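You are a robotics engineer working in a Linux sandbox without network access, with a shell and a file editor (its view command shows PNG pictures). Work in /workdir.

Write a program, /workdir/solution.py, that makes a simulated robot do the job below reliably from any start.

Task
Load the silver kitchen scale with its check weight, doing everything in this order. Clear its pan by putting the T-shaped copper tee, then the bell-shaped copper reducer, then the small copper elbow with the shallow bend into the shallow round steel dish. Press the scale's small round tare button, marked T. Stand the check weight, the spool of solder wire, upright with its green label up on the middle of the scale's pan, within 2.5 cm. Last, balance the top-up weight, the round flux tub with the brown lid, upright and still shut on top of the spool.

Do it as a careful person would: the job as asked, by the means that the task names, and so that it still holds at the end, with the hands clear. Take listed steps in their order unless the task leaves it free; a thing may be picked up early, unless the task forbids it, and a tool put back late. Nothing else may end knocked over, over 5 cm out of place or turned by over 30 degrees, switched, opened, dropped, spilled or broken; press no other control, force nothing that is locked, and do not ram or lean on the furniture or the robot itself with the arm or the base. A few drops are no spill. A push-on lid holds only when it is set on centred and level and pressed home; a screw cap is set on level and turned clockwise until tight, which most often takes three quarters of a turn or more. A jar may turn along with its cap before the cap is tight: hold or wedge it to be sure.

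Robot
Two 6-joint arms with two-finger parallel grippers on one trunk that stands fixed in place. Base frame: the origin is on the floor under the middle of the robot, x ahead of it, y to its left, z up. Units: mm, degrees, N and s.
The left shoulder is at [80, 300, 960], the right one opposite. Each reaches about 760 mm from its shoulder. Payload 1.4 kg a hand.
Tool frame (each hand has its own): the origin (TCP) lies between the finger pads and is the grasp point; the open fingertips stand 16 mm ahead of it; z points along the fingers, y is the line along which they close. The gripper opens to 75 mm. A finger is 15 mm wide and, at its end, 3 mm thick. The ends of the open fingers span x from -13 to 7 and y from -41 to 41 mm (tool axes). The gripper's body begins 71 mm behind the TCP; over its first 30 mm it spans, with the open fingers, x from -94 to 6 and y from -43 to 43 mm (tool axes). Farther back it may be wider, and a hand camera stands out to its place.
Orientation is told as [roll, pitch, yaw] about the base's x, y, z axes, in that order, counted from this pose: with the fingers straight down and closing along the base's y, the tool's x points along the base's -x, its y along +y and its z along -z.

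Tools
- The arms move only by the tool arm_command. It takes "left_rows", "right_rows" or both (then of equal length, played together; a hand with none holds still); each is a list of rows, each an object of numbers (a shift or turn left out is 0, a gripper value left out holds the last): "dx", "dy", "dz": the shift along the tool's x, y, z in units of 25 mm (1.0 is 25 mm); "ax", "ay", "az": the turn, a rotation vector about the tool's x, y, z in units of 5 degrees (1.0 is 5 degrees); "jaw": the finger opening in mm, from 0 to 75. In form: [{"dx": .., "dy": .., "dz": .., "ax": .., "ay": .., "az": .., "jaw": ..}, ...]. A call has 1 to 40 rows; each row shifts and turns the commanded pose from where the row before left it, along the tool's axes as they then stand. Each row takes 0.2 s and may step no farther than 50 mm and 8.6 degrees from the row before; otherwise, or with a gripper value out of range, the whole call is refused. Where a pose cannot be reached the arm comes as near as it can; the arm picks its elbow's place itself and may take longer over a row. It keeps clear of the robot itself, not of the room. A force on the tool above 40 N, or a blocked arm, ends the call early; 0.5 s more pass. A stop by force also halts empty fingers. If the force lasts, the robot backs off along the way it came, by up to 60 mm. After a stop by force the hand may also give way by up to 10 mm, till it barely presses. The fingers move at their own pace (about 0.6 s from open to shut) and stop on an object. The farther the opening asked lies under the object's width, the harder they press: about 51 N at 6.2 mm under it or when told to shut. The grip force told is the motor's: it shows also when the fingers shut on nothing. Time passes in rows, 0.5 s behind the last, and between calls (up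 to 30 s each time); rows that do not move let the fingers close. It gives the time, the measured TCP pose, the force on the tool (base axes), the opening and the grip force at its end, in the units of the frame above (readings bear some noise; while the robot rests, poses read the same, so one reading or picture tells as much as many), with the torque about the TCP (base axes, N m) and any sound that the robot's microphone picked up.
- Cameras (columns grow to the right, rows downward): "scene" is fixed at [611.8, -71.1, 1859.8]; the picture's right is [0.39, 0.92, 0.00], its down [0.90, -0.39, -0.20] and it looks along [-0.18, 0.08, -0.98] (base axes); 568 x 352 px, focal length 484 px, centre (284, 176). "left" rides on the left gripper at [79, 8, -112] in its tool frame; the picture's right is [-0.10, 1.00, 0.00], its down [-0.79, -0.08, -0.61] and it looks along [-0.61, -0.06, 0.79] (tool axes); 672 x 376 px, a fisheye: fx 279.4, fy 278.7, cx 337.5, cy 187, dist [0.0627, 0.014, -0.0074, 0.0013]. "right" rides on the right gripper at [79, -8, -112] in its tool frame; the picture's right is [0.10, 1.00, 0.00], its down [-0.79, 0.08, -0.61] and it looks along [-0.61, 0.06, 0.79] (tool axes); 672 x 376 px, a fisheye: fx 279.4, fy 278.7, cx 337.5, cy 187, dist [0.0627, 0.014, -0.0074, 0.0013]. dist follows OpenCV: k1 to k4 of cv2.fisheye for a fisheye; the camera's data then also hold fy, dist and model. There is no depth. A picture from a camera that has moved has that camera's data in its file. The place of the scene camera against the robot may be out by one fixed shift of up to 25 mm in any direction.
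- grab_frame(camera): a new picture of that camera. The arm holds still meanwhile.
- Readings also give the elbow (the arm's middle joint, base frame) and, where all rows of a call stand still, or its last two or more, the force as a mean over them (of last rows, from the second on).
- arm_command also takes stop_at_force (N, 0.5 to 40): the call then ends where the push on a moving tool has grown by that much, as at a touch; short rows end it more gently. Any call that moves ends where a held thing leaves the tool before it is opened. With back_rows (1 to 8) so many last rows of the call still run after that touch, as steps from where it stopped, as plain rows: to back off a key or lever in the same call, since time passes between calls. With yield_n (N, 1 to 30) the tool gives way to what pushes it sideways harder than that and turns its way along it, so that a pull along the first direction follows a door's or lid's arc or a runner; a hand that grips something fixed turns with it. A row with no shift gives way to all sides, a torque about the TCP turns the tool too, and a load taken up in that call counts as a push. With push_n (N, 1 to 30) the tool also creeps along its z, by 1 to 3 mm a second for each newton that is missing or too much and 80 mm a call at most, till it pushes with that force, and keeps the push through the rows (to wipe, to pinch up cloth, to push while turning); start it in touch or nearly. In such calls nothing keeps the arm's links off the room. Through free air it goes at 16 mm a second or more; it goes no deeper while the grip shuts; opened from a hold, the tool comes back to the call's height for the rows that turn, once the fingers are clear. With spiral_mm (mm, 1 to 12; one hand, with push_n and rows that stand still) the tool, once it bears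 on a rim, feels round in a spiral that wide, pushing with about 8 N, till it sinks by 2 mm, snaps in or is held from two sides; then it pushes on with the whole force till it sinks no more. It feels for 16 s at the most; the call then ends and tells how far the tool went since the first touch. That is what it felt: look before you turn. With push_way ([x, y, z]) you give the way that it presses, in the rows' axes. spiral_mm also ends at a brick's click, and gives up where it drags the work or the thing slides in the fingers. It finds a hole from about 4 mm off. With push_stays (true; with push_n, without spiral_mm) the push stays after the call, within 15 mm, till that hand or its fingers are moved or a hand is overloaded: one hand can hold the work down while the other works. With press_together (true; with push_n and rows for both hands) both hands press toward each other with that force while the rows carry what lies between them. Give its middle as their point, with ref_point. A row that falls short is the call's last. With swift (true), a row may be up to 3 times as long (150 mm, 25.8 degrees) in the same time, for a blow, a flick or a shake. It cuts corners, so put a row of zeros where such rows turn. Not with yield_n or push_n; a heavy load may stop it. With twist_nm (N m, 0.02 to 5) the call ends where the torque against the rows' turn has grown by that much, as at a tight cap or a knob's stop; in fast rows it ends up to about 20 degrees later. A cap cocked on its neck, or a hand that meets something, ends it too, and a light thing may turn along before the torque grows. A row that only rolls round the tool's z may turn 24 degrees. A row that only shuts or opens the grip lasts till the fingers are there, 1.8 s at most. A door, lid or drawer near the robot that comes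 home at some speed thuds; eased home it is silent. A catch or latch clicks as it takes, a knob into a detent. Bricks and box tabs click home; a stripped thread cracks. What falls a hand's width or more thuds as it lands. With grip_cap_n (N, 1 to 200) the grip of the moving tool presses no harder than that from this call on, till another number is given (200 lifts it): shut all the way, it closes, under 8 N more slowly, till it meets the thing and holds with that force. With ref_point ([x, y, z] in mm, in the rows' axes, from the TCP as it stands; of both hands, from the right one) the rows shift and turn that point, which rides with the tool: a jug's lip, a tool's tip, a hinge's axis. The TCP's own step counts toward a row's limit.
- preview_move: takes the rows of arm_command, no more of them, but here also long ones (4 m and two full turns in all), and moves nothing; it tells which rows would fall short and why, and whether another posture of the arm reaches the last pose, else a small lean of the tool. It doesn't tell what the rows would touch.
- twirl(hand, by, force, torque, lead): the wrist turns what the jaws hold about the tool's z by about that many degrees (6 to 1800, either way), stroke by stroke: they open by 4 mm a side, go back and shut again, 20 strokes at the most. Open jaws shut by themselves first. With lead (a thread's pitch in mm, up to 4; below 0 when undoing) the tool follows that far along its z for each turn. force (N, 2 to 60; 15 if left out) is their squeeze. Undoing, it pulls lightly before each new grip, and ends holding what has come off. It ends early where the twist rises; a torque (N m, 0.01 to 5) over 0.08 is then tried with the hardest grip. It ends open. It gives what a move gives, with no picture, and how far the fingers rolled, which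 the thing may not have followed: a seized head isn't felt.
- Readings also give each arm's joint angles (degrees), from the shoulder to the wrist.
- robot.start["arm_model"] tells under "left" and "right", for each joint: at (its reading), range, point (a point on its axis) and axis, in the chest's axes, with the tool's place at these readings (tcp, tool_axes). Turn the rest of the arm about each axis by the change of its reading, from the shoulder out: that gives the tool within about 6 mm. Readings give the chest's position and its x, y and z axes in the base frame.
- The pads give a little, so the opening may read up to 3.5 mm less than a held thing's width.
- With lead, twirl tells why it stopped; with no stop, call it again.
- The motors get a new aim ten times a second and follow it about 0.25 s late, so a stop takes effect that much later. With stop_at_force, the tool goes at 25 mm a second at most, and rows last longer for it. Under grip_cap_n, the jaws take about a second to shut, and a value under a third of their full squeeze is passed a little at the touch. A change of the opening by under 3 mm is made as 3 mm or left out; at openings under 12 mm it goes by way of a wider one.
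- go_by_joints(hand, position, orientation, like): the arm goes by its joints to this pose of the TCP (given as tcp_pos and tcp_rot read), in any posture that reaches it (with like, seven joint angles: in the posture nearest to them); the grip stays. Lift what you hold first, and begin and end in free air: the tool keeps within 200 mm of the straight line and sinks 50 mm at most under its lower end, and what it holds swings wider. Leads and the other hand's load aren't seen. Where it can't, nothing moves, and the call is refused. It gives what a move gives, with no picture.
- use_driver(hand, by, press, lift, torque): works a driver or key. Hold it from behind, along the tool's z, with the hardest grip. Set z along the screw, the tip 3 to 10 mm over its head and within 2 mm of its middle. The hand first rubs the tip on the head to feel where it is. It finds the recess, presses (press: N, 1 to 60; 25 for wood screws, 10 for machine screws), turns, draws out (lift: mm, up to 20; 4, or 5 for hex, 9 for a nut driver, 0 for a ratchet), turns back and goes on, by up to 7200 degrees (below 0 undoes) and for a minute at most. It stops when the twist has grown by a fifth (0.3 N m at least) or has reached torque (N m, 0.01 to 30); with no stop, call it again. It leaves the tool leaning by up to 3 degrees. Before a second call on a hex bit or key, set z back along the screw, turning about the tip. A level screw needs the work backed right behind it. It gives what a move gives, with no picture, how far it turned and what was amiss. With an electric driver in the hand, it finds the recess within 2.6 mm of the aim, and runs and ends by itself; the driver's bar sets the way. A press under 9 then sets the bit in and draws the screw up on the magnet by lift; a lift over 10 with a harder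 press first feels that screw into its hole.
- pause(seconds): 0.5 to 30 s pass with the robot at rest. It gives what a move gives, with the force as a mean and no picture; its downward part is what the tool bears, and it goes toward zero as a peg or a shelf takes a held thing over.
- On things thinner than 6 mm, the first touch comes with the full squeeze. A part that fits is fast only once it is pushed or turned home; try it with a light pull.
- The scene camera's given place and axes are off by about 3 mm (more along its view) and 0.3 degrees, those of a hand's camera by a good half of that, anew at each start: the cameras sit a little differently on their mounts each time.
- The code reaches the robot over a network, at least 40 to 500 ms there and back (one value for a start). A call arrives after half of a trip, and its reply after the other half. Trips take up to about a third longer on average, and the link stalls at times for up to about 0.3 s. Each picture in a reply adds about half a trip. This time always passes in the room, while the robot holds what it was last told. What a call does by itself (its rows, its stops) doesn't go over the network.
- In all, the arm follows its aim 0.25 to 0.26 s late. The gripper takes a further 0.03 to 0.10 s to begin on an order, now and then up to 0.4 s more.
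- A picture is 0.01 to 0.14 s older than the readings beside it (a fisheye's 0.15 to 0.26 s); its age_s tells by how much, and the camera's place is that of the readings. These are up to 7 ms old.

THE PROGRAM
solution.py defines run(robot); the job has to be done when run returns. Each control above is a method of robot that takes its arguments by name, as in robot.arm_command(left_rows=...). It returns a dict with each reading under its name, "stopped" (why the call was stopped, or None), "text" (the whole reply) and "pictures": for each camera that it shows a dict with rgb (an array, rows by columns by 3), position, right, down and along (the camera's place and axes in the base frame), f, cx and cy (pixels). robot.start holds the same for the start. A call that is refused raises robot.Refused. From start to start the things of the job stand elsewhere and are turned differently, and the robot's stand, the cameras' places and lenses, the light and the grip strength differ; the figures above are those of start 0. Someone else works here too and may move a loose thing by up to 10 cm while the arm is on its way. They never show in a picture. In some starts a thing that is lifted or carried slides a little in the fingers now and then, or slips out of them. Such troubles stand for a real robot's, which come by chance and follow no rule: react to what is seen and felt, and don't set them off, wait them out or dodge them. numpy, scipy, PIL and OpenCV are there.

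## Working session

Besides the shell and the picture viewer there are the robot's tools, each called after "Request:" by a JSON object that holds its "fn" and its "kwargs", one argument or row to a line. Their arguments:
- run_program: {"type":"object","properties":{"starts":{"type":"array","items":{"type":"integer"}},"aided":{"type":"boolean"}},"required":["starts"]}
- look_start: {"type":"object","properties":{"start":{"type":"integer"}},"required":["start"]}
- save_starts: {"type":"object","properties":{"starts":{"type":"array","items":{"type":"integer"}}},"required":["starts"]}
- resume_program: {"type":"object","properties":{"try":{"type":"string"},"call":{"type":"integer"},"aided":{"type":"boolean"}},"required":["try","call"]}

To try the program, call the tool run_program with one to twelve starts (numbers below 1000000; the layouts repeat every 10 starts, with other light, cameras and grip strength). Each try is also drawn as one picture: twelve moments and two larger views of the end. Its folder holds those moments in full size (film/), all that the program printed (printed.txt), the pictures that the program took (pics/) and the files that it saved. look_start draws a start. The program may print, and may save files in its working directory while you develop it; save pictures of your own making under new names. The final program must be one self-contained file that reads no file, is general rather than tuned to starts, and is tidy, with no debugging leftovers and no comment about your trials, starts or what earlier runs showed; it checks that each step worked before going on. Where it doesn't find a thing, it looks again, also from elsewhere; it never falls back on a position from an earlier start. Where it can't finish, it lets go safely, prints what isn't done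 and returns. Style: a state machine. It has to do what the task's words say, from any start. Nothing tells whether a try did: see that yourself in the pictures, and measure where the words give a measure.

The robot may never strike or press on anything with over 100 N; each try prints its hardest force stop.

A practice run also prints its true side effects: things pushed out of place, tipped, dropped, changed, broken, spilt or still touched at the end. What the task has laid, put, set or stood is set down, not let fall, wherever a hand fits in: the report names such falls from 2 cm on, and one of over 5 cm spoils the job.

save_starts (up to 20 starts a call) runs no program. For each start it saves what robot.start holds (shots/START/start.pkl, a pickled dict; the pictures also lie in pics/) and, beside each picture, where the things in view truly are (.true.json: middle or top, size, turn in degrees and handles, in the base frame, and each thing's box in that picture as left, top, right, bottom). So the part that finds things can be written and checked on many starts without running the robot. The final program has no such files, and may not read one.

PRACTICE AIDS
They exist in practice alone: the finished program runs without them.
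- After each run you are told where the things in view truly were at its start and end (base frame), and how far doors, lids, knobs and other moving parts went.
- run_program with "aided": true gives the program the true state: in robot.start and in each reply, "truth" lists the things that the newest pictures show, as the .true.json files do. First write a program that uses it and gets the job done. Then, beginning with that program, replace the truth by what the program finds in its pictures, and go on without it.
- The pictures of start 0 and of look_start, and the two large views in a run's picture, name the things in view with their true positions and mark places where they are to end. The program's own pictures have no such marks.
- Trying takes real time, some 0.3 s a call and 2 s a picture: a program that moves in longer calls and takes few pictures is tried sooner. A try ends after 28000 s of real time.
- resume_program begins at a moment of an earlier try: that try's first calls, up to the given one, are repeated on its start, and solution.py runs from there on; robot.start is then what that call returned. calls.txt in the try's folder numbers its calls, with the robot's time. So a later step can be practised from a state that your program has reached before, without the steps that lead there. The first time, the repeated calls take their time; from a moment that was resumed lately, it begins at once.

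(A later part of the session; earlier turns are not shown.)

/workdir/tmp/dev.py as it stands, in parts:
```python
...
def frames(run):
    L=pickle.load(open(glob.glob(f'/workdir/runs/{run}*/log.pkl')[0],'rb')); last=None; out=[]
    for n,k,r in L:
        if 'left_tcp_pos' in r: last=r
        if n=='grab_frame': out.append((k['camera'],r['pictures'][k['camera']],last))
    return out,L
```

```bash
cd /workdir; cat src/d_hand.py src/e_scene.py src/f_arm.py; cat ex2.py; cat runs/006_start0/printed.txt | head -80
```

```text
def finger_hulls(jaw):
    """Convex pieces of a gripper in its tool frame, for an opening."""
    finger = np.array([(x, jaw / 2 + y, z) for back, thick, z in ((-9, 4, 16), (-26, 9, -14), (-58, 27, -57), (-90, 27, -72))
                       for x in (back, 7) for y in (-1, thick)], float)
    body = np.array([(x, y, z) for x in (-94, 6) for y in (-43, 43) for z in (-67, -150)], float)
    return [finger[k:k + 8] * vec(1, side, 1) for side in (-1, 1) for k in (0, 4, 8)] + [body]


def blind_spots(camera, tcp, axes, jaw):
    """Mark where the gripper and the lens's dark border fill a hand camera's picture."""
    for hull in finger_hulls(jaw):
        between = [(a + b) / 2 for a in hull for b in hull]
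        paint(camera, camera.blind, tcp + np.array(between) @ axes.T, 1)
    rows, columns = np.indices(camera.blind.shape)
    camera.blind[np.hypot(columns - camera.centre[0], rows - camera.centre[1]) > 1.16 * camera.f[0]] = 1


def coarse_aim(camera, things, span):
    """Turns of the camera, up to span degrees, that bring the outlines nearest to edges of their kind."""
    outline = Outline(camera, things)
    sure = outline.kind != ANY
    if sure.sum() < 10:
        return [np.eye(3)]
    step = max(span / 9, 0.4)
    kinds = outline.kind[sure]
    slopes = []
    for weights in EDGE_CUES[:ANY]:
        cue = cv2.GaussianBlur((camera.cues @ weights).astype(np.float32), (0, 0), 1.0)
        slope = -np.dstack(np.gradient(cue)[::-1]) * 2.5
        slope *= np.linalg.norm(slope, axis=2, keepdims=True) / (1 + np.sum(slope * slope, axis=2, keepdims=True))
        slope[camera.blind > 0] = 0
        slopes.append(cv2.GaussianBlur(slope, (0, 0), 2.0 * step))
    grid = np.arange(-span, span + 1e-6, step)
    turns = Rotation.from_rotvec([(a, b, c) for a in grid for b in grid for c in grid[1::2]], degrees=True)
    sight = (outline.points[sure] - camera.p) @ camera.R
    score = np.zeros(len(turns))
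    for kind in set(kinds):
        own = np.flatnonzero(kinds == kind)
        share = np.ceil(len(own) / 60)
        own = own[::int(share)]
        uv = camera.lens(sight[own] @ turns.as_matrix())
        score += np.sqrt(share) * np.einsum("tnk,nk->t", camera.colours(uv, slopes[kind]), outline.normal[sure][own])
    best, vectors = [], turns.as_rotvec(degrees=True)
    for _ in range(3):
        k = int(np.argmax(score))
        best.append(turns[k].as_matrix())
        score[np.linalg.norm((vectors - vectors[k]) * vec(1, 1, 0.5), axis=1) < 2.5 * step] = -np.inf
    return best


GRID = 2.0


class TopView:
    """The edges in a picture as seen from straight above, within a zone of the bench."""

    def __init__(self, camera, middle, half):
        self.camera, self.fields = camera, {}
        steps = [np.arange(-h, h + 1, GRID) for h in half]
        self.spots = np.dstack(np.meshgrid(*steps, indexing="ij")) + middle[:2]

    def field(self, kind, level):
        """Strength and direction of edges; those of no fixed sign have their angle doubled."""
        key = kind, round(level / 4)
        if key not in self.fields:
            uv = self.camera.project(np.dstack([self.spots, np.full(self.spots.shape[:2], level)]))
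            gx, gy = np.gradient(self.camera.colours(uv) @ EDGE_CUES[kind] * -2.0)
            slope = gx + 1j * gy
            field = slope * (slope if kind == ANY else np.abs(slope)) / (1 + np.abs(slope) ** 2)
            field[self.camera.colours(uv, self.camera.blind) > 0] = 0
            field[np.any((uv < 0) | (uv > vec(*self.camera.blind.shape[::-1]) - 1), axis=2)] = 0
            self.fields[key] = cv2.GaussianBlur(np.dstack([field.real, field.imag]).astype(np.float32), (0, 0), 0.8)
        return self.fields[key]

    def match(self, thing):
        """How well the thing's outline fits with the thing shifted to each spot."""
        outline = Outline(self.camera, [thing])
        score = np.zeros(self.spots.shape[:2], np.float32)
        for kind in set(outline.kind):
            own = outline.kind == kind
            level = outline.points[own, 2].mean()
            spots = self.camera.on_level(outline.uv[own], level)
            ahead = self.camera.on_level(outline.uv[own] + outline.normal[own], level) - spots
            way = np.exp(1j * np.arctan2(ahead[:, 1], ahead[:, 0]) * (2 if kind == ANY else 1))
            cells = np.round((spots - thing.p)[:, :2] / GRID).astype(int)
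            radius = np.abs(cells).max()
            kernel = np.zeros((2 * radius + 1,) * 2, complex)
            np.add.at(kernel, tuple((cells + radius).T), way)
            for channel, weights in zip(cv2.split(self.field(kind, level)), (kernel.real, kernel.imag)):
                score += cv2.filter2D(channel, -1, weights.astype(np.float32), borderType=cv2.BORDER_CONSTANT)
        return score / max(len(outline.kind), 1)

    def candidates(self, models, count):
        """The best few placings of the given, differently turned, models of a thing."""
        scores = np.array([self.match(model) for model in models])
        found = []
        for _ in range(count):
            k, row, column = np.unravel_index(np.argmax(scores), scores.shape)
            found.append(Thing(models[k].name, np.r_[self.spots[row, column], models[k].p[2]], models[k].R))
            alike = [np.linalg.norm(turn_vector(model.R @ models[k].R.T)) < 0.7 for model in models]
            scores[alike, max(row - 5, 0):row + 6, max(column - 5, 0):column + 6] = -1
        return found


JOINTS = [0, 1, 3, 4, 5, 6]
JOINT_FRICTION = np.radians([0.12, 0.55, 0.45, 0.4, 0.3, 0.3])
LEVER = vec(1, 1, 1, 200, 200, 200)


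class Pose:
    """The place and axes of a TCP."""

    def __init__(self, p, R):
        self.p, self.R = np.array(p, float), R

    def shifted(self, offset):
        return Pose(self.p + offset, self.R)

    def moved(self, twist):
        return Pose(self.p + twist[:3], turn(twist[3:]) @ self.R)

    def twist_to(self, other):
        return np.r_[other.p - self.p, turn_vector(other.R @ self.R.T)]

    def carry(self, held):
        """The thing whose pose in the tool frame is that of held."""
        return Thing(held.name, self.p + self.R @ held.p, self.R @ held.R)

    def hold(self, thing):
        return Thing(thing.name, (thing.p - self.p) @ self.R, self.R.T @ thing.R)


def tool_axes(azimuth, lean, roll=0.0):
    """Fingers leaning out from straight down toward an azimuth, and rolled about their own line."""
    return yawed(azimuth) @ turn(vec(0, -np.radians(lean), 0)) @ TOOL_DOWN @ yawed(roll)


class Linkage:
    """The kinematics of one arm as its motors tell them."""

    def __init__(self, model, chest):
        self.home = np.radians(np.array(model["at"])[JOINTS])
        self.limits = np.radians(np.array(model["range"])[JOINTS])
        self.points = np.array(model["point"])[JOINTS] + chest
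        self.axes = unit(np.array(model["axis"])[JOINTS])
        self.tool = Pose(model["tcp"] + chest, Rotation.from_matrix(np.array(model["tool_axes"]).T).as_matrix())

    def chain(self, q):
        """The TCP's pose, and a point on each joint's axis and that axis."""
        R, t, points, axes = np.eye(3), np.zeros(3), [], []
        for point, axis, angle in zip(self.points, self.axes, q - self.home):
            points.append(R @ point + t)
            axes.append(R @ axis)
            R = R @ turn(axis * angle)
            t = points[-1] - R @ point
        return Pose(R @ self.tool.p + t, R @ self.tool.R), np.array(points), np.array(axes)

    def pose(self, q):
        return self.chain(q)[0]

    def jacobian(self, q):
        pose, points, axes = self.chain(q)
        return pose, np.vstack([np.cross(axes, pose.p - points).T, axes.T])

    def solve(self, goal, q):
        """The joint angles nearest to a goal, and by how many mm they miss it."""
        for _ in range(25):
            pose, jacobian = self.jacobian(q)
            miss, jacobian = pose.twist_to(goal) * LEVER, jacobian * LEVER[:, None]
            step = np.linalg.solve(jacobian.T @ jacobian + 30 * np.eye(6), jacobian.T @ miss)
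            moved = np.clip(q + step * min(1, 0.4 / max(np.abs(step).max(), 1e-9)), *self.limits.T)
            if np.abs(moved - q).max() < 1e-4:
                break
            q = moved
        return q, float(np.linalg.norm(miss))


class PoseError:
    """How the true hand lies off its reading: a Gaussian process over the postures it was seen in."""

    FLICKER = np.diag(np.r_[[0.7] * 3, np.radians([0.2] * 3)] ** 2)

    def __init__(self, linkage):
        self.linkage, self.postures, self.errors, self.noises = linkage, [], [], []

    def posture(self, q):
        pose, jacobian = self.linkage.jacobian(q)
        in_tool = np.kron(np.diag([2.0, np.radians(2.5)]), pose.R)
        return q, np.hstack([np.eye(6, 3) * 15, jacobian * np.radians(0.7), in_tool])

    @staticmethod
    def kernel(a, b):
        nearness = np.exp(-0.5 * np.sum(((a[0] - b[0]) / 0.7) ** 2))
        return a[1] @ b[1].T + nearness * np.diag(np.r_[[2.0] * 3, np.radians([0.5] * 3)] ** 2)

    def add(self, q, error, noise):
        self.postures.append(self.posture(q))
        self.errors.append(error)
        self.noises.append(noise + self.FLICKER)
        gram = np.block([[self.kernel(a, b) for b in self.postures] for a in self.postures])
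        self.inverse = np.linalg.inv(gram + block_diag(*self.noises))

    def predict(self, q):
        """Mean and covariance of the twist from the read pose to the true one."""
        here = self.posture(q)
        spread = self.kernel(here, here) + self.FLICKER
        if not self.postures:
            return np.zeros(6), spread
        cross = np.hstack([self.kernel(here, other) for other in self.postures])
        gain = cross @ self.inverse
        return gain @ np.concatenate(self.errors), spread - gain @ cross.T


class Arm:
    """One arm, moved by true poses in the frame of the scene camera."""

    def __init__(self, robot, side):
        self.robot, self.side, self.reading = robot, side, robot.start
        self.linkage = Linkage(robot.start["arm_model"][side], np.array(robot.start["chest position"]))
        self.error = PoseError(self.linkage)
        self.q = self.linkage.home
        self.take(robot.start)
        self.command, self.bias = self.read, np.zeros(6)
        self.jaw = 75.0

    def take(self, reply):
        value = lambda name: reply[f"{self.side}_{name}"]
        self.reading = reply
        self.read = Pose(value("tcp_pos"), Rotation.from_euler("xyz", value("tcp_rot"), degrees=True).as_matrix() @ TOOL_DOWN)
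        self.q = self.linkage.solve(self.read, np.radians(np.array(value("joint angles"))[JOINTS]))[0]
        self.width, self.force = float(value("width")), np.array(value("ft_force"), float)

    @property
    def pose(self):
        return self.read.moved(self.error.predict(self.q)[0])

    def joints_for(self, goal, seed=None):
        """Joint readings at which the hand is truly at the goal, and the miss."""
        q = self.q if seed is None else seed
        for _ in range(2):
            q, miss = self.linkage.solve(goal.moved(-self.error.predict(q)[0]), q)
        return q, miss

    def send(self, poses, rest=2, **options):
        """Command these poses row by row; gives why the arm stopped, if it did."""
        rows = []
        for pose in poses:
            twist = self.command.twist_to(pose)
            parts = int(np.ceil(max(np.linalg.norm(twist[:3]) / 45, np.linalg.norm(twist[3:]) / 0.14, 1e-6)))
            for _ in range(parts):
                step = np.r_[twist[:3] @ self.command.R / 25, np.degrees(twist[3:] @ self.command.R) / 5] / parts
                rows.append(dict(zip(("dx", "dy", "dz", "ax", "ay", "az"), map(float, step))))
                self.command = self.command.moved(twist / parts)
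        rows = [dict(row, jaw=float(self.jaw)) for row in rows + [{}] * rest]
        for first in range(0, len(rows), 40):
            self.take(self.robot.arm_command(**{f"{self.side}_rows": rows[first:first + 40]}, **options))
            if self.reading["stopped"]:
                self.command, self.bias = self.read, np.zeros(6)
                break
        return self.reading["stopped"]

    def follow(self, path, **options):
        """Go through these joint postures, with the commands ahead of them by the joints' friction."""
        before, lead, commands = self.q, np.zeros(6), []
        for previous, q in zip([self.q] + path[:-1], path):
            lead = np.clip(lead + (q - previous) / np.radians(0.06), -1, 1)
            commands.append(q + lead * JOINT_FRICTION + self.bias)
        stopped = self.send([self.linkage.pose(q) for q in commands], **options)
        if not stopped:
            slid = (np.abs(lead) > 0.99) & (np.abs(path[-1] - before) > np.radians(0.1))
            self.bias = np.clip(self.bias + 0.7 * slid * (path[-1] - self.q), -0.03, 0.03)
        return stopped

    def line(self, start, goal, speed, seed):
        """Joint postures, a row apart, along a straight way that starts and ends gently."""
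        twist = start.twist_to(goal)
        length = max(np.linalg.norm(twist[:3]), 200 * np.linalg.norm(twist[3:]))
        shares = np.linspace(0, 1, int(np.ceil(length / (0.2 * speed))) + 2)[1:]
        path = [seed]
        for share in 0.5 * shares + 0.25 * (1 - np.cos(np.pi * shares)):
            path.append(self.joints_for(start.moved(share * twist), path[-1])[0])
        return path[1:]

    def go(self, *goals, speed=130, within=None, **options):
        """Go through the goals; with within, correct the end till it is that near (mm)."""
        path, start = [self.q], self.pose
        for goal in goals:
            path += self.line(start, goal, speed, path[-1])
            start = goal
        stopped = self.follow(path[1:], **options)
        for _ in range(4 if within else 0):
            if stopped or np.linalg.norm(self.pose.p - start.p) < within:
                break
            stopped = self.follow([path[-1]], **options)
        return stopped

    def grip(self, opening, force=200):
        self.jaw = opening
        return self.send([], rest=7 if opening == 0 else 4, grip_cap_n=force)

    def look(self, things, slack):
        """Take a picture with the hand's camera and find from the things in it where the hand truly is.

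        Gives the camera and the things as they fit the picture.
        """
        camera = Camera(self.robot.grab_frame(camera=self.side)["pictures"][self.side])
        blind_spots(camera, self.read.p, self.read.R, self.width)
        mount = Pose((camera.p - self.read.p) @ self.read.R, self.read.R.T @ camera.R)
        mean, spread = self.error.predict(self.q)
        expected = self.read.moved(mean)
        offset = expected.R @ mount.p
        to_camera = np.block([[np.eye(3), np.cross(offset, np.eye(3))], [np.zeros((3, 3)), np.eye(3)]])
        prior = expected.p + offset, expected.R @ mount.R, 2 * to_camera @ spread @ to_camera.T
        doubt = np.degrees(np.sqrt(np.trace(spread[3:, 3:]) + np.trace(spread[:3, :3]) / 250 ** 2))
        camera.p, camera.R = prior[:2]
        results = []
        for aim in [np.eye(3)] + coarse_aim(camera, things, float(np.clip(1.5 * doubt, 3, 12))):
            camera.p, camera.R = prior[0], prior[1] @ aim
            fitted = [thing.copy() for thing in things]
            covariance = fit(camera, fitted, slack, prior, (6, 4, 3, 2, 1.4, 1, 1)[0 if doubt > 2 else 2:])
            outline = Outline(camera, fitted)
            match, share = outline.agreement(camera, len(things))
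            off = np.r_[camera.p - prior[0], turn_vector(camera.R @ prior[1].T)]
            score = np.sum((match - 0.15) * share * outline.expected) - off @ np.linalg.solve(prior[2], off)
            results.append((score, camera.p, camera.R, covariance, fitted))
        score, camera.p, camera.R, covariance, fitted = max(results, key=lambda result: result[0])
        if score > 8:
            axes = camera.R @ mount.R.T
            error = self.read.twist_to(Pose(camera.p - axes @ mount.p, axes))
            back = np.linalg.inv(to_camera)
            own_share = np.linalg.inv(np.linalg.inv(covariance) - 0.999 * np.linalg.inv(prior[2]))
            seen = mean + back @ own_share @ np.linalg.solve(covariance, to_camera @ (error - mean))
            self.error.add(self.q, seen, back @ own_share @ back.T)
        camera.score = score
        return camera, fitted

def truth(robot,name):
    for n,k,r in robot.log[::-1]:
        for t in r.get('truth',[]):
            if t['name']==name: return t
def true_things(robot):
    c=lambda n:np.array(truth(robot,n).get('centre',truth(robot,n).get('top')))
    f=lambda n,d=(0,0):np.r_[c(n)[:2]+d,890]
    return [Thing('scale',c('kitchen scale pan')-PAN_MIDDLE),Thing('dish',f('steel parts dish')),Thing('spool',f('solder wire spool',(33,0))),Thing('tub',f('flux tub')),
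      Thing('tee',c('copper tee')+[0,-7,1]),Thing('elbow',c('shallow copper elbow')+[0,-5,0]),Thing('reducer',f('copper reducer coupling')+UP*18)]
def run(robot):
    A=Arm(robot,'left'); sl=[0.7,0.7,0.3,1]
    A.go(A.pose.shifted(UP*130))
    th=true_things(robot); tub=th[3].p
    A.go(Pose([400,170,1030],tool_axes(-22,20))); A.look(th,sl)
    az=heading(tub-vec(60,300,0)); R=tool_axes(az,42); fw=yawed(az)[:,0]
    def st(tag,goal=None):
        t=truth(robot,'flux tub'); l=truth(robot,'flux tub lid')
        print(tag,'miss',None if goal is None else (A.pose.p-goal.p)@yawed(az),'w',A.width,A.reading['left_grip_force'],'F',A.force,'tub',t['centre'],t['tilt'],t['yaw'],'lid',l['centre'],l['tilt'],A.reading['stopped'],A.reading['clock'])
    for v,back in ((26,42),(26,36),(26,31),(20,36),(33,36),(39,36)):
        th=true_things(robot); tub=th[3].p
        G=Pose(tub-fw*back+UP*v,R)
        A.go(G.shifted(-fw*35+UP*20),G.shifted(-fw*20+UP*4)); c,f=A.look(th,sl)
        G=Pose(f[3].p-fw*back+UP*v,R)
        A.go(G,speed=25); c,f=A.look(th,sl); print('v',v,'back',back,'rel',(A.pose.p-f[3].p)@yawed(az)); st(' at',G)
        A.grip(0,20); robot.grab_frame(camera='left'); st(' shut',G)
        if A.width>50:
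            A.go(G.shifted(UP*20),speed=30); robot.grab_frame(camera='left'); st(' up')
            A.go(G.shifted(UP*0),speed=20); st(' down',G)
        A.grip(75); print('  open',A.width)
        if A.width<74.5: A.grip(0,200); print(A.width); A.grip(75); print(A.width)
    A.go(G.shifted(-fw*30+UP*4),G.shifted(-fw*30+UP*120))
    b=th[0].world(BUTTON); R=tool_axes(heading(b-vec(60,300,0)),30); tip=R@vec(3,0,16)
    G=Pose(b-tip,R); A.jaw=0
    A.go(G.shifted(UP*110),G.shifted(UP*35)); A.look(th,sl); A.go(G.shifted(UP*10),speed=30); A.look(th,sl); print('above',A.pose.p-G.p,A.force)
    s=A.go(G.shifted(-UP*14),speed=10,stop_at_force=10); print('press',A.pose.p-G.p,A.force,s); print([l for l in A.reading['text'].split('\n') if not l.startswith(('right','chest'))])
    robot.grab_frame(camera='left'); A.send([],rest=3); print('rest',A.pose.p-G.p,A.force)
    A.go(G.shifted(UP*40),speed=40); print('up',A.pose.p-G.p,A.force); robot.grab_frame(camera='left')
    A.go(G.shifted(UP*100)); print('up',A.pose.p-G.p,A.force);robot.grab_frame(camera='scene')
v 26 back 42 rel [-43.    0.1  26.1]
 at miss [-1.   0.   0.1] w 75.0 0.1 F [-4.   0.4 -1.7] tub [460.0, 210.0, 908.0] 0 90.0 lid [460.0, 210.0, 924.0] 0 None 10.5
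 shut miss [1.6 0.6 1.3] w 0.0 3.9 F [-1.5 -0.3 -0.4] tub [473.0, 206.0, 908.0] 0 87.0 lid [473.0, 206.0, 924.0] 0 None 16.2
  open 75.0
v 26 back 36 rel [-36.4  -0.3  25.1]
 at miss [-0.4 -0.2 -0.9] w 75.0 0.0 F [-2.7  2.1 -0.3] tub [473.0, 206.0, 908.0] 0 87.0 lid [473.0, 206.0, 924.0] 0 None 22.4
 shut miss [ 1.1 -0.4 -0.2] w 63.4 17.6 F [-0.9  1.6  0. ] tub [473.0, 205.0, 908.0] 0 88.0 lid [473.0, 205.0, 924.0] 0 None 25.3
 up miss None w 63.4 18.1 F [-0.3 -0.6 -3.8] tub [464.0, 205.0, 919.0] 2 88.0 lid [465.0, 205.0, 935.0] 2 None 27.4
 down miss [0.5 0.5 0.3] w 63.4 17.9 F [-0.7  0.1  1. ] tub [472.0, 205.0, 908.0] 1 88.0 lid [473.0, 205.0, 925.0] 1 None 29.5
  open 75.0
v 26 back 31 rel [-31.1  -0.   27.1]
 at miss [-0.1 -0.   1.1] w 75.0 0.1 F [-3.3  0.5 -0.7] tub [473.0, 205.0, 908.0] 0 88.0 lid [473.0, 205.0, 924.0] 0 None 35.4
 shut miss [1.  0.1 2.5] w 67.4 17.9 F [-2.5  0.7 -0.8] tub [473.0, 205.0, 908.0] 0 88.0 lid [473.0, 205.0, 924.0] 0 None 38.1
 up miss None w 67.4 17.7 F [-0.1 -0.5 -3.3] tub [468.0, 206.0, 918.0] 2 87.0 lid [468.0, 205.0, 935.0] 2 None 40.0
 down miss [0.7 0.1 2.4] w 67.4 18.2 F [ 0.5 -0.3  1.6] tub [473.0, 204.0, 908.0] 0 88.0 lid [473.0, 204.0, 924.0] 0 None 42.2
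  open 75.0
v 20 back 36 rel [-34.2   0.   21. ]
 at miss [1.8 0.1 1.1] w 75.0 0.1 F [-2.4  0.8 -0.7] tub [473.0, 204.0, 908.0] 0 88.0 lid [473.0, 204.0, 924.0] 0 None 48.1
 shut miss [ 2.1 -0.3  0.9] w 63.2 17.4 F [-4.3  0.2  0.6] tub [473.0, 202.0, 908.0] 0 89.0 lid [473.0, 202.0, 924.0] 0 None 51.0
 up miss None w 63.2 17.1 F [-0.6  0.2 -5.3] tub [465.0, 205.0, 917.0] 3 89.0 lid [466.0, 205.0, 934.0] 3 None 53.1
 down miss [0.6 1.  1.3] w 63.2 16.9 F [-0.7  0.   1.1] tub [472.0, 204.0, 908.0] 1 90.0 lid [472.0, 204.0, 925.0] 1 None 55.2
  open 75.0
v 33 back 36 rel [-34.3   0.4  35. ]
 at miss [1.7 0.5 2. ] w 75.0 0.0 F [-1.4 -0.2  0.3] tub [473.0, 204.0, 908.0] 0 91.0 lid [473.0, 204.0, 924.0] 0 None 60.9
 shut miss [3.5 1.1 3.6] w 40.8 0.1 F [ 1.6  0.5 -0.3] tub [490.0, 200.0, 908.0] 0 92.0 lid [490.0, 200.0, 924.0] 0 stopped in row 4 (left hand): the held thing left the tool; the commanded pose is now the measured one 63.2
  open 74.9
v 39 back 36 rel [-35.4   0.2  39.6]
 at miss [0.6 0.2 0.6] w 74.9 0.1 F [-3.7  0.8 -1.3] tub [490.0, 200.0, 908.0] 0 91.0 lid [490.0, 200.0, 924.0] 0 None 69.7
 shut miss [1.7 0.5 1. ] w 62.1 17.1 F [-2.6  0.6 -0.7] tub [493.0, 199.0, 908.0] 0 89.0 lid [493.0, 199.0, 924.0] 0 None 72.6
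 up miss None w 38.7 0.0 F [ 2.6  0.  -1.1] tub [497.0, 197.0, 908.0] 0 75.0 lid [497.0, 197.0, 924.0] 0 stopped in row 7 (left hand): the held thing left the tool; the commanded pose is now the measured one 75.0
 down miss [ 6.7 -0.9 10.4] w 0.0 13.5 F [-2.1  1.3  4.5] tub [509.0, 193.0, 908.0] 0 77.0 lid [509.0, 193.0, 924.0] 0 None 77.5
  open 74.6
above [-23.8   9.6 -10. ] [ 1.  -1.8 -0.1]
press [-26.    8.  -13.5] [-3.   2.6 -0.9] stopped in row 12 (left hand): the force on the tool changed by as much as was asked; the commanded pose now lies on the row's line, as far along as the tool got
['clock: 92.9', 'left_tcp_pos: [445.8, -26.5, 919.4]', 'left_tcp_rot: [-3.7, -25.7, -37.4]', 'left_ft_force: [-3.0, 2.6, -0.9]', 'left_moment: [0.0, 0.09, -0.02]', 'left_width: 0.0', 'left_grip_force: 0.0', 'left_joint angles: [39.1, 39.7, 0.0, 65.9, 48.6, 87.0, 1.6]', 'left_elbow: [206.1, 181.1, 1163.0]', "left joints allow a turn about the tool's z of: [120.0, -120.0]", 'stops so far: 1, the hardest at 40 N', "stopped in row 12 (left hand): the force on the tool changed by as much as was asked; the commanded pose now lies on the row's line, as far along as the tool got"]
rest [-25.5   7.5 -13.3] [-3.4  2.1 -1.7]
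up [ 4.  -1.4 41.8] [-5.6  4.4 -2.7]
up [ 0.7 -0.5 99.5] [-4.7  4.1 -3.7]
```

```bash
cd /workdir; cat tmp/dev.py tmp/logwrap.py tmp/t2.py tmp/sheet.py tmp/t7.py; tail -30 runs/006_start0/calls.txt; ls runs/006_start0/pics | tail -20
```

```text
import sys,pickle,json,glob,time,os
src=''.join(open(f).read() for f in sorted(glob.glob('/workdir/src/[a-z]_*.py')))
open('/workdir/tmp/_all.py','w').write(src)
sys.path.insert(0,'/workdir/tmp')
from _all import *
np.set_printoptions(precision=1,suppress=True,linewidth=200)
def rpy2R(r): return Rotation.from_euler('xyz',r,degrees=True).as_matrix()@TOOL_DOWN
def truth_things(i):
    T={t['name']:t for t in json.load(open(f'/workdir/shots/{i%10}/pics/000_scene.true.json'))['things']}
    c=lambda n:np.array(T[n].get('centre',T[n].get('top')))
    f=lambda n,d=(0,0):np.r_[c(n)[:2]+d,T[n]['foot_top_z'][0]]
    return [Thing('scale',c('kitchen scale pan')-PAN_MIDDLE),Thing('dish',f('steel parts dish')),Thing('spool',f('solder wire spool',(33,0))),Thing('tub',f('flux tub')),
      Thing('tee',c('copper tee')+[0,-7,1]),Thing('elbow',c('shallow copper elbow')+[0,-5.7,0]),Thing('reducer',f('copper reducer coupling'))]
def draw(cam,things,S=2,flip=True):
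    im=cv2.resize(cam.rgb,None,fx=S,fy=S,interpolation=cv2.INTER_CUBIC)
    o=Outline(cam,things)
    if len(o.owner):
      e=o.evidence(cam,1)[1].max(1)
      for uv,k in zip(o.uv,e):
        x,y=np.int32(np.round((uv+.5)*S-.5)); im[y:y+2 if S>2 else y+1,x:x+2]=(0,255,0) if k>0.35 else (255,0,255)
    return im[::-1,::-1].copy() if flip and cam.dist is not None else im
def show(ims,cols=2,path='/workdir/tmp/z.png'):
    ims=list(ims); h=max(i.shape[0] for i in ims); w=max(i.shape[1] for i in ims)
    ims=[np.pad(i,((0,h-i.shape[0]),(0,w-i.shape[1]),(0,0))) for i in ims]
    while len(ims)%cols: ims.append(ims[0]*0)
    cv2.imwrite(path,np.vstack([np.hstack(ims[i:i+cols]) for i in range(0,len(ims),cols)])[:,:,::-1])
def frames(run):
    L=pickle.load(open(glob.glob(f'/workdir/runs/{run}*/log.pkl')[0],'rb')); last=None; out=[]
    for n,k,r in L:
        if 'left_tcp_pos' in r: last=r
        if n=='grab_frame': out.append((k['camera'],r['pictures'][k['camera']],last))
    return out,L


import pickle as _pickle
np.set_printoptions(precision=1, suppress=True, linewidth=200)
class _Rec:
    def __init__(s, robot):
        s._r = robot; s.start = robot.start; s.Refused = robot.Refused; s.log = [('start', {}, robot.start)]
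    def __getattr__(s, name):
        def f(**k):
            r = getattr(s._r, name)(**k); s.log.append((name, k, r)); return r
        return f
_run = run
def run(robot):
    rec = _Rec(robot)
    try: _run(rec)
    finally: _pickle.dump(rec.log, open('log.pkl', 'wb'))
from dev import *
import _all
def scene(i,pic):
    C=Camera(pic); t0=time.time()
    mid=C.on_level(C.centre,890)
    V=TopView(C,vec(560,0,0),(280,400))
    best=None
    for s in V.candidates([Thing('scale',mid,yawed(a)) for a in range(0,360,6)],3):
        fit(C,[s],[10,10,25,6],widths=(3,2,1.4,1,1,.8)); a,v=Outline(C,[s]).agreement(C,1)
        if best is None or a[0]*v[0]>best[0]: best=(a[0]*v[0],s)
    s=best[1]; th=[s]; sc=[best[0]]
    for n,z,yaws in (('dish',0,[0]),('spool',0,[0]),('tub',0,[0]),('reducer',18,[0]),('tee',30,range(0,360,15)),('elbow',27,range(0,360,15))):
        W=V if z==0 else TopView(C,s.p,(130,110))
        res=[]
        for t in W.candidates([Thing(n,s.p+UP*z,yawed(a)) for a in yaws],3):
            fit(C,[t],[5,5,0,10 if len(yaws)>1 else 0],widths=(2,1.4,1,.8)); a,v=Outline(C,[t]).agreement(C,1); res.append((a[0]*v[0],t))
        res.sort(key=lambda r:-r[0]); th.append(res[0][1]); sc.append(res[0][0])
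        if z: 
            for shp in res[0][1].parts[0][1]: paint(C,C.blind,res[0][1].world(shp.corners),1)
    C.blind[:]=0
    T={t.name:t for t in truth_things(i)}
    print(i,s.p-T['scale'].p,round(heading(s.R[:,0]),1),*[t.name[:3]+str((s.own(t.p)-T['scale'].own(T[t.name].p))[:2]) for t in th[1:]],[round(heading(t.R[:,0])) for t in th[-2:]],(np.array(sc)*100).astype(int),round(time.time()-t0,1))
    return C,th
if __name__=='__main__':
  out=[]
  for i in range(20):
    C,th=scene(i,pickle.load(open(f'/workdir/shots/{i}/start.pkl','rb'))['pictures']['scene']); out.append((i,C,th))
  pickle.dump(out,open('/workdir/tmp/scenefits.pkl','wb'))
import sys,glob,cv2,numpy as np
d=sys.argv[1]; fs=sorted(glob.glob(d+'/pics/*.png'))
sel=[int(a) for a in sys.argv[3].split(',')] if len(sys.argv)>3 and sys.argv[3]!='all' else range(len(fs))
cols=int(sys.argv[4]) if len(sys.argv)>4 else 2
ims=[]
for k in sel:
    im=cv2.imread(fs[k])
    if 'scene' not in fs[k]: im=im[::-1,::-1].copy()
    c=np.zeros((376,672,3),np.uint8); c[:im.shape[0],:im.shape[1]]=im
    cv2.putText(c,f'{k} '+fs[k].split('/')[-1][:-4],(5,20),0,0.6,(0,255,255),2); ims.append(c)
while len(ims)%cols: ims.append(ims[0]*0)
cv2.imwrite(sys.argv[2],np.vstack([np.hstack(ims[i:i+cols]) for i in range(0,len(ims),cols)]))
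print(len(fs))
from dev import *
def replay(run,side='left'):
    F,L=frames(run)
    class R: start=L[0][2]
    A=Arm(R,side); cmd=A.read; out=[]
    for i,(n,k,r) in enumerate(L):
        if n=='arm_command' and side+'_rows' in k:
            q0=A.q; cs=[]
            for row in k[side+'_rows']:
                g=lambda *a:np.array([row.get(x,0) for x in a])
                cmd=Pose(cmd.p+cmd.R@g('dx','dy','dz')*25,cmd.R@turn(np.radians(g('ax','ay','az')*5)))
            A.take(r); qc,m=A.linkage.solve(cmd,A.q)
            out.append((i,len(k[side+'_rows']),np.degrees(q0),np.degrees(A.q),np.degrees(qc),r))
            if r['stopped']: cmd=A.read
    return out
if __name__=='__main__':
  np.set_printoptions(precision=2,formatter={'float':lambda x:'%5.2f'%x})
  for i,n,q0,q1,qc,r in replay(sys.argv[1])[int(sys.argv[2]):int(sys.argv[3])]:
    print('%3d %2d'%(i,n),'moved',np.clip(q1-q0,-9.99,9.99),'cmd-q',qc-q1)
40 56.6 s arm_command
41 58.6 s arm_command
42 58.7 s grab_frame
43 60.9 s arm_command
44 61.0 s grab_frame
45 63.2 s arm_command
46 63.3 s grab_frame
47 65.1 s arm_command
48 67.1 s arm_command
49 67.2 s grab_frame
50 69.7 s arm_command
51 69.7 s grab_frame
52 72.6 s arm_command
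53 72.7 s grab_frame
54 75.0 s arm_command
55 75.0 s grab_frame
56 77.5 s arm_command
57 79.3 s arm_command
58 82.1 s arm_command
59 85.8 s arm_command
60 85.9 s grab_frame
61 89.2 s arm_command
62 89.2 s grab_frame
63 92.9 s arm_command
64 93.0 s grab_frame
65 94.2 s arm_command
66 97.0 s arm_command
67 97.1 s grab_frame
68 98.9 s arm_command
69 99.0 s grab_frame
056_left.json
056_left.png
059_left.json
059_left.png
062_left.json
062_left.png
064_left.json
064_left.png
067_left.json
067_left.png
073_left.json
073_left.png
076_left.json
076_left.png
078_left.json
078_left.png
082_left.json
082_left.png
084_scene.json
084_scene.png
```

View /workdir/start0/pics/000_scene.png

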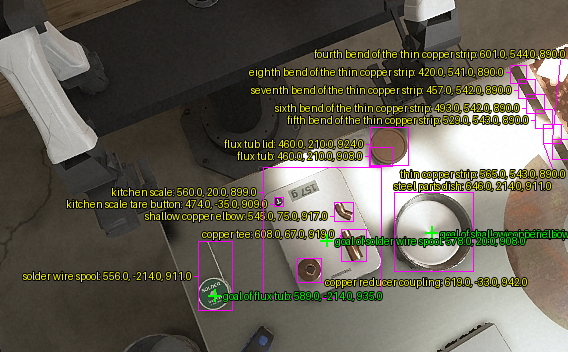

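View /workdir/runs/006_start0/film.png

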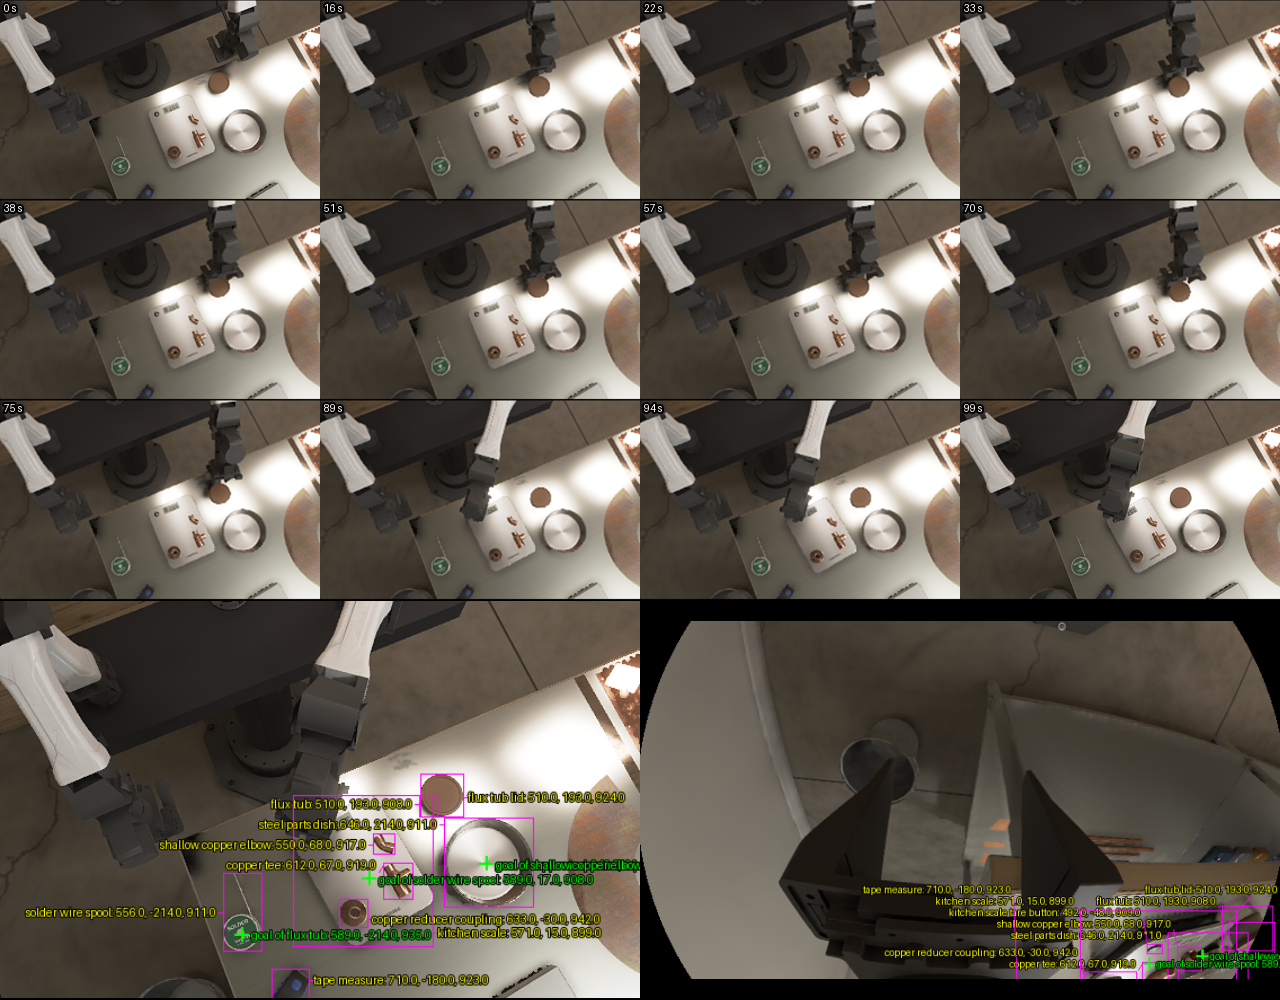

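```bash
cd /workdir/tmp; cat > t8.py <<'E'
from dev import *
F,L=frames('006')
for i,(n,k,r) in enumerate(L):
    if i>=54 and n=='arm_command':
        print(i,len(k['left_rows']),r['left_tcp_pos'],r['left_tcp_rot'],r['left_ft_force'],r['left_joint angles'],r['left_width'],r['stopped'],[l for l in r['text'].split('\n') if 'stops so' in l or 'sound' in l.lower()])
E
python3 t8.py; python3 t7.py 006 28 40; cd ..; python3 tmp/sheet.py runs/006_start0 tmp/z.png all 2 >/dev/null; ls runs/006_start0/pics/*.png | wc -l; python3 tmp/sheet.py runs/006_start0 tmp/z.png -6,-5,-4,-3
```

```text
54 7 [454.7, 205.4, 953.4] [-1.9, -42.6, -11.3] [2.6, 0.0, -1.1] [13.0, 2.5, 0.0, 115.9, 19.0, 89.2, 1.3] 38.7 stopped in row 7 (left hand): the held thing left the tool; the commanded pose is now the measured one []
56 9 [462.1, 202.6, 943.6] [-2.7, -45.4, -10.6] [-2.1, 1.3, 4.5] [13.0, 3.1, 0.0, 119.2, 12.3, 89.1, 1.7] 0.0 None []
57 4 [458.8, 204.0, 933.3] [-2.6, -43.9, -10.6] [0.2, 0.1, 0.9] [13.0, 4.0, 0.0, 119.9, 12.3, 89.1, 1.7] 74.6 None []
58 11 [421.8, 211.9, 1043.9] [-1.8, -41.3, -11.6] [-3.5, 1.5, -2.6] [13.2, -5.1, 0.0, 101.9, 41.9, 89.2, 1.2] 74.6 None []
59 27 [436.0, -10.8, 925.2] [-1.5, -17.0, -37.8] [1.8, -2.3, 1.8] [39.1, 45.5, 0.0, 53.1, 64.4, 88.9, 1.3] 0.0 stopped in row 16 (left hand): the force on the tool passed its limit at 40 N (the readings are from after the stop); the commanded pose is now the measured one ['stops so far: 1, the hardest at 40 N']
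61 12 [447.7, -24.8, 922.7] [-2.9, -24.9, -36.9] [1.0, -1.8, -0.1] [39.1, 40.6, 0.0, 63.5, 50.9, 88.0, 2.0] 0.0 None ['stops so far: 1, the hardest at 40 N']
63 16 [445.8, -26.5, 919.4] [-3.7, -25.7, -37.4] [-3.0, 2.6, -0.9] [39.1, 39.7, 0.0, 65.9, 48.6, 87.0, 1.6] 0.0 stopped in row 12 (left hand): the force on the tool changed by as much as was asked; the commanded pose now lies on the row's line, as far along as the tool got ['stops so far: 1, the hardest at 40 N']
65 3 [446.3, -26.9, 919.6] [-3.7, -25.8, -37.4] [-3.4, 2.1, -1.7] [39.1, 39.7, 0.0, 65.9, 48.4, 87.0, 1.6] 0.0 None ['stops so far: 1, the hardest at 40 N']
66 11 [474.1, -35.0, 974.8] [-1.7, -32.2, -36.6] [-5.6, 4.4, -2.7] [38.7, 40.9, 0.0, 53.3, 53.6, 89.4, 1.8] 0.0 None ['stops so far: 1, the hardest at 40 N']
68 6 [467.6, -33.7, 1030.8] [-1.6, -32.0, -37.4] [-4.7, 4.1, -3.7] [39.0, 47.5, 0.0, 28.1, 72.4, 89.3, 1.3] 0.0 None ['stops so far: 1, the hardest at 40 N']
 48  7 moved [ 0.24 -1.29 -0.56  2.86 -0.27 -0.23] cmd-q [ 0.08  0.65 -0.85 -0.04 -0.11 -0.18]
 50  8 moved [-0.05  4.75 -4.33 -0.42  0.21  0.33] cmd-q [-0.04  0.55 -0.57 -0.15  0.27  0.17]
 52  7 moved [-0.06  0.19 -0.30  0.10 -0.00  0.10] cmd-q [ 0.02  0.36 -0.27 -0.25  0.27  0.06]
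 54  7 moved [ 0.14 -1.57 -3.23  5.32  0.07 -0.55] cmd-q [ 0.08 -0.55 -0.27 -0.09 -0.01 -0.11]
 56  9 moved [ 0.01  0.59  3.29 -6.71 -0.24  0.44] cmd-q [-0.07  1.30  0.81  0.89 -0.04  0.13]
 57  4 moved [-0.09  0.87  0.68 -0.05 -0.01 -0.02] cmd-q [ 0.01  0.43  0.14  0.94 -0.03  0.14]
 58 11 moved [ 0.25 -9.10 -9.99  9.99  0.23 -0.49] cmd-q [-0.12  0.65 -0.81  0.63 -0.45 -0.14]
 59 27 moved [ 9.99  9.99 -9.99  9.99 -0.39  0.01] cmd-q [ 0.41 61.11 -26.86 11.76  2.19  0.69]
 61 12 moved [ 0.05 -4.88  9.99 -9.99 -0.83  0.80] cmd-q [-0.34 -1.64  0.00 -5.04  0.82 -0.28]
 63 16 moved [ 0.00 -0.99  2.64 -2.45 -0.99 -0.46] cmd-q [-0.86 -0.06  0.07 -8.47  2.13 -0.71]
 65  3 moved [ 0.00  0.06 -0.12 -0.04  0.00 -0.00] cmd-q [-0.00 -0.06  0.12  0.04 -0.00  0.00]
 66 11 moved [-0.50  1.23 -9.99  5.16  2.33  0.16] cmd-q [-0.09  0.50 -0.26  1.25 -0.16  0.21]
31
31
```

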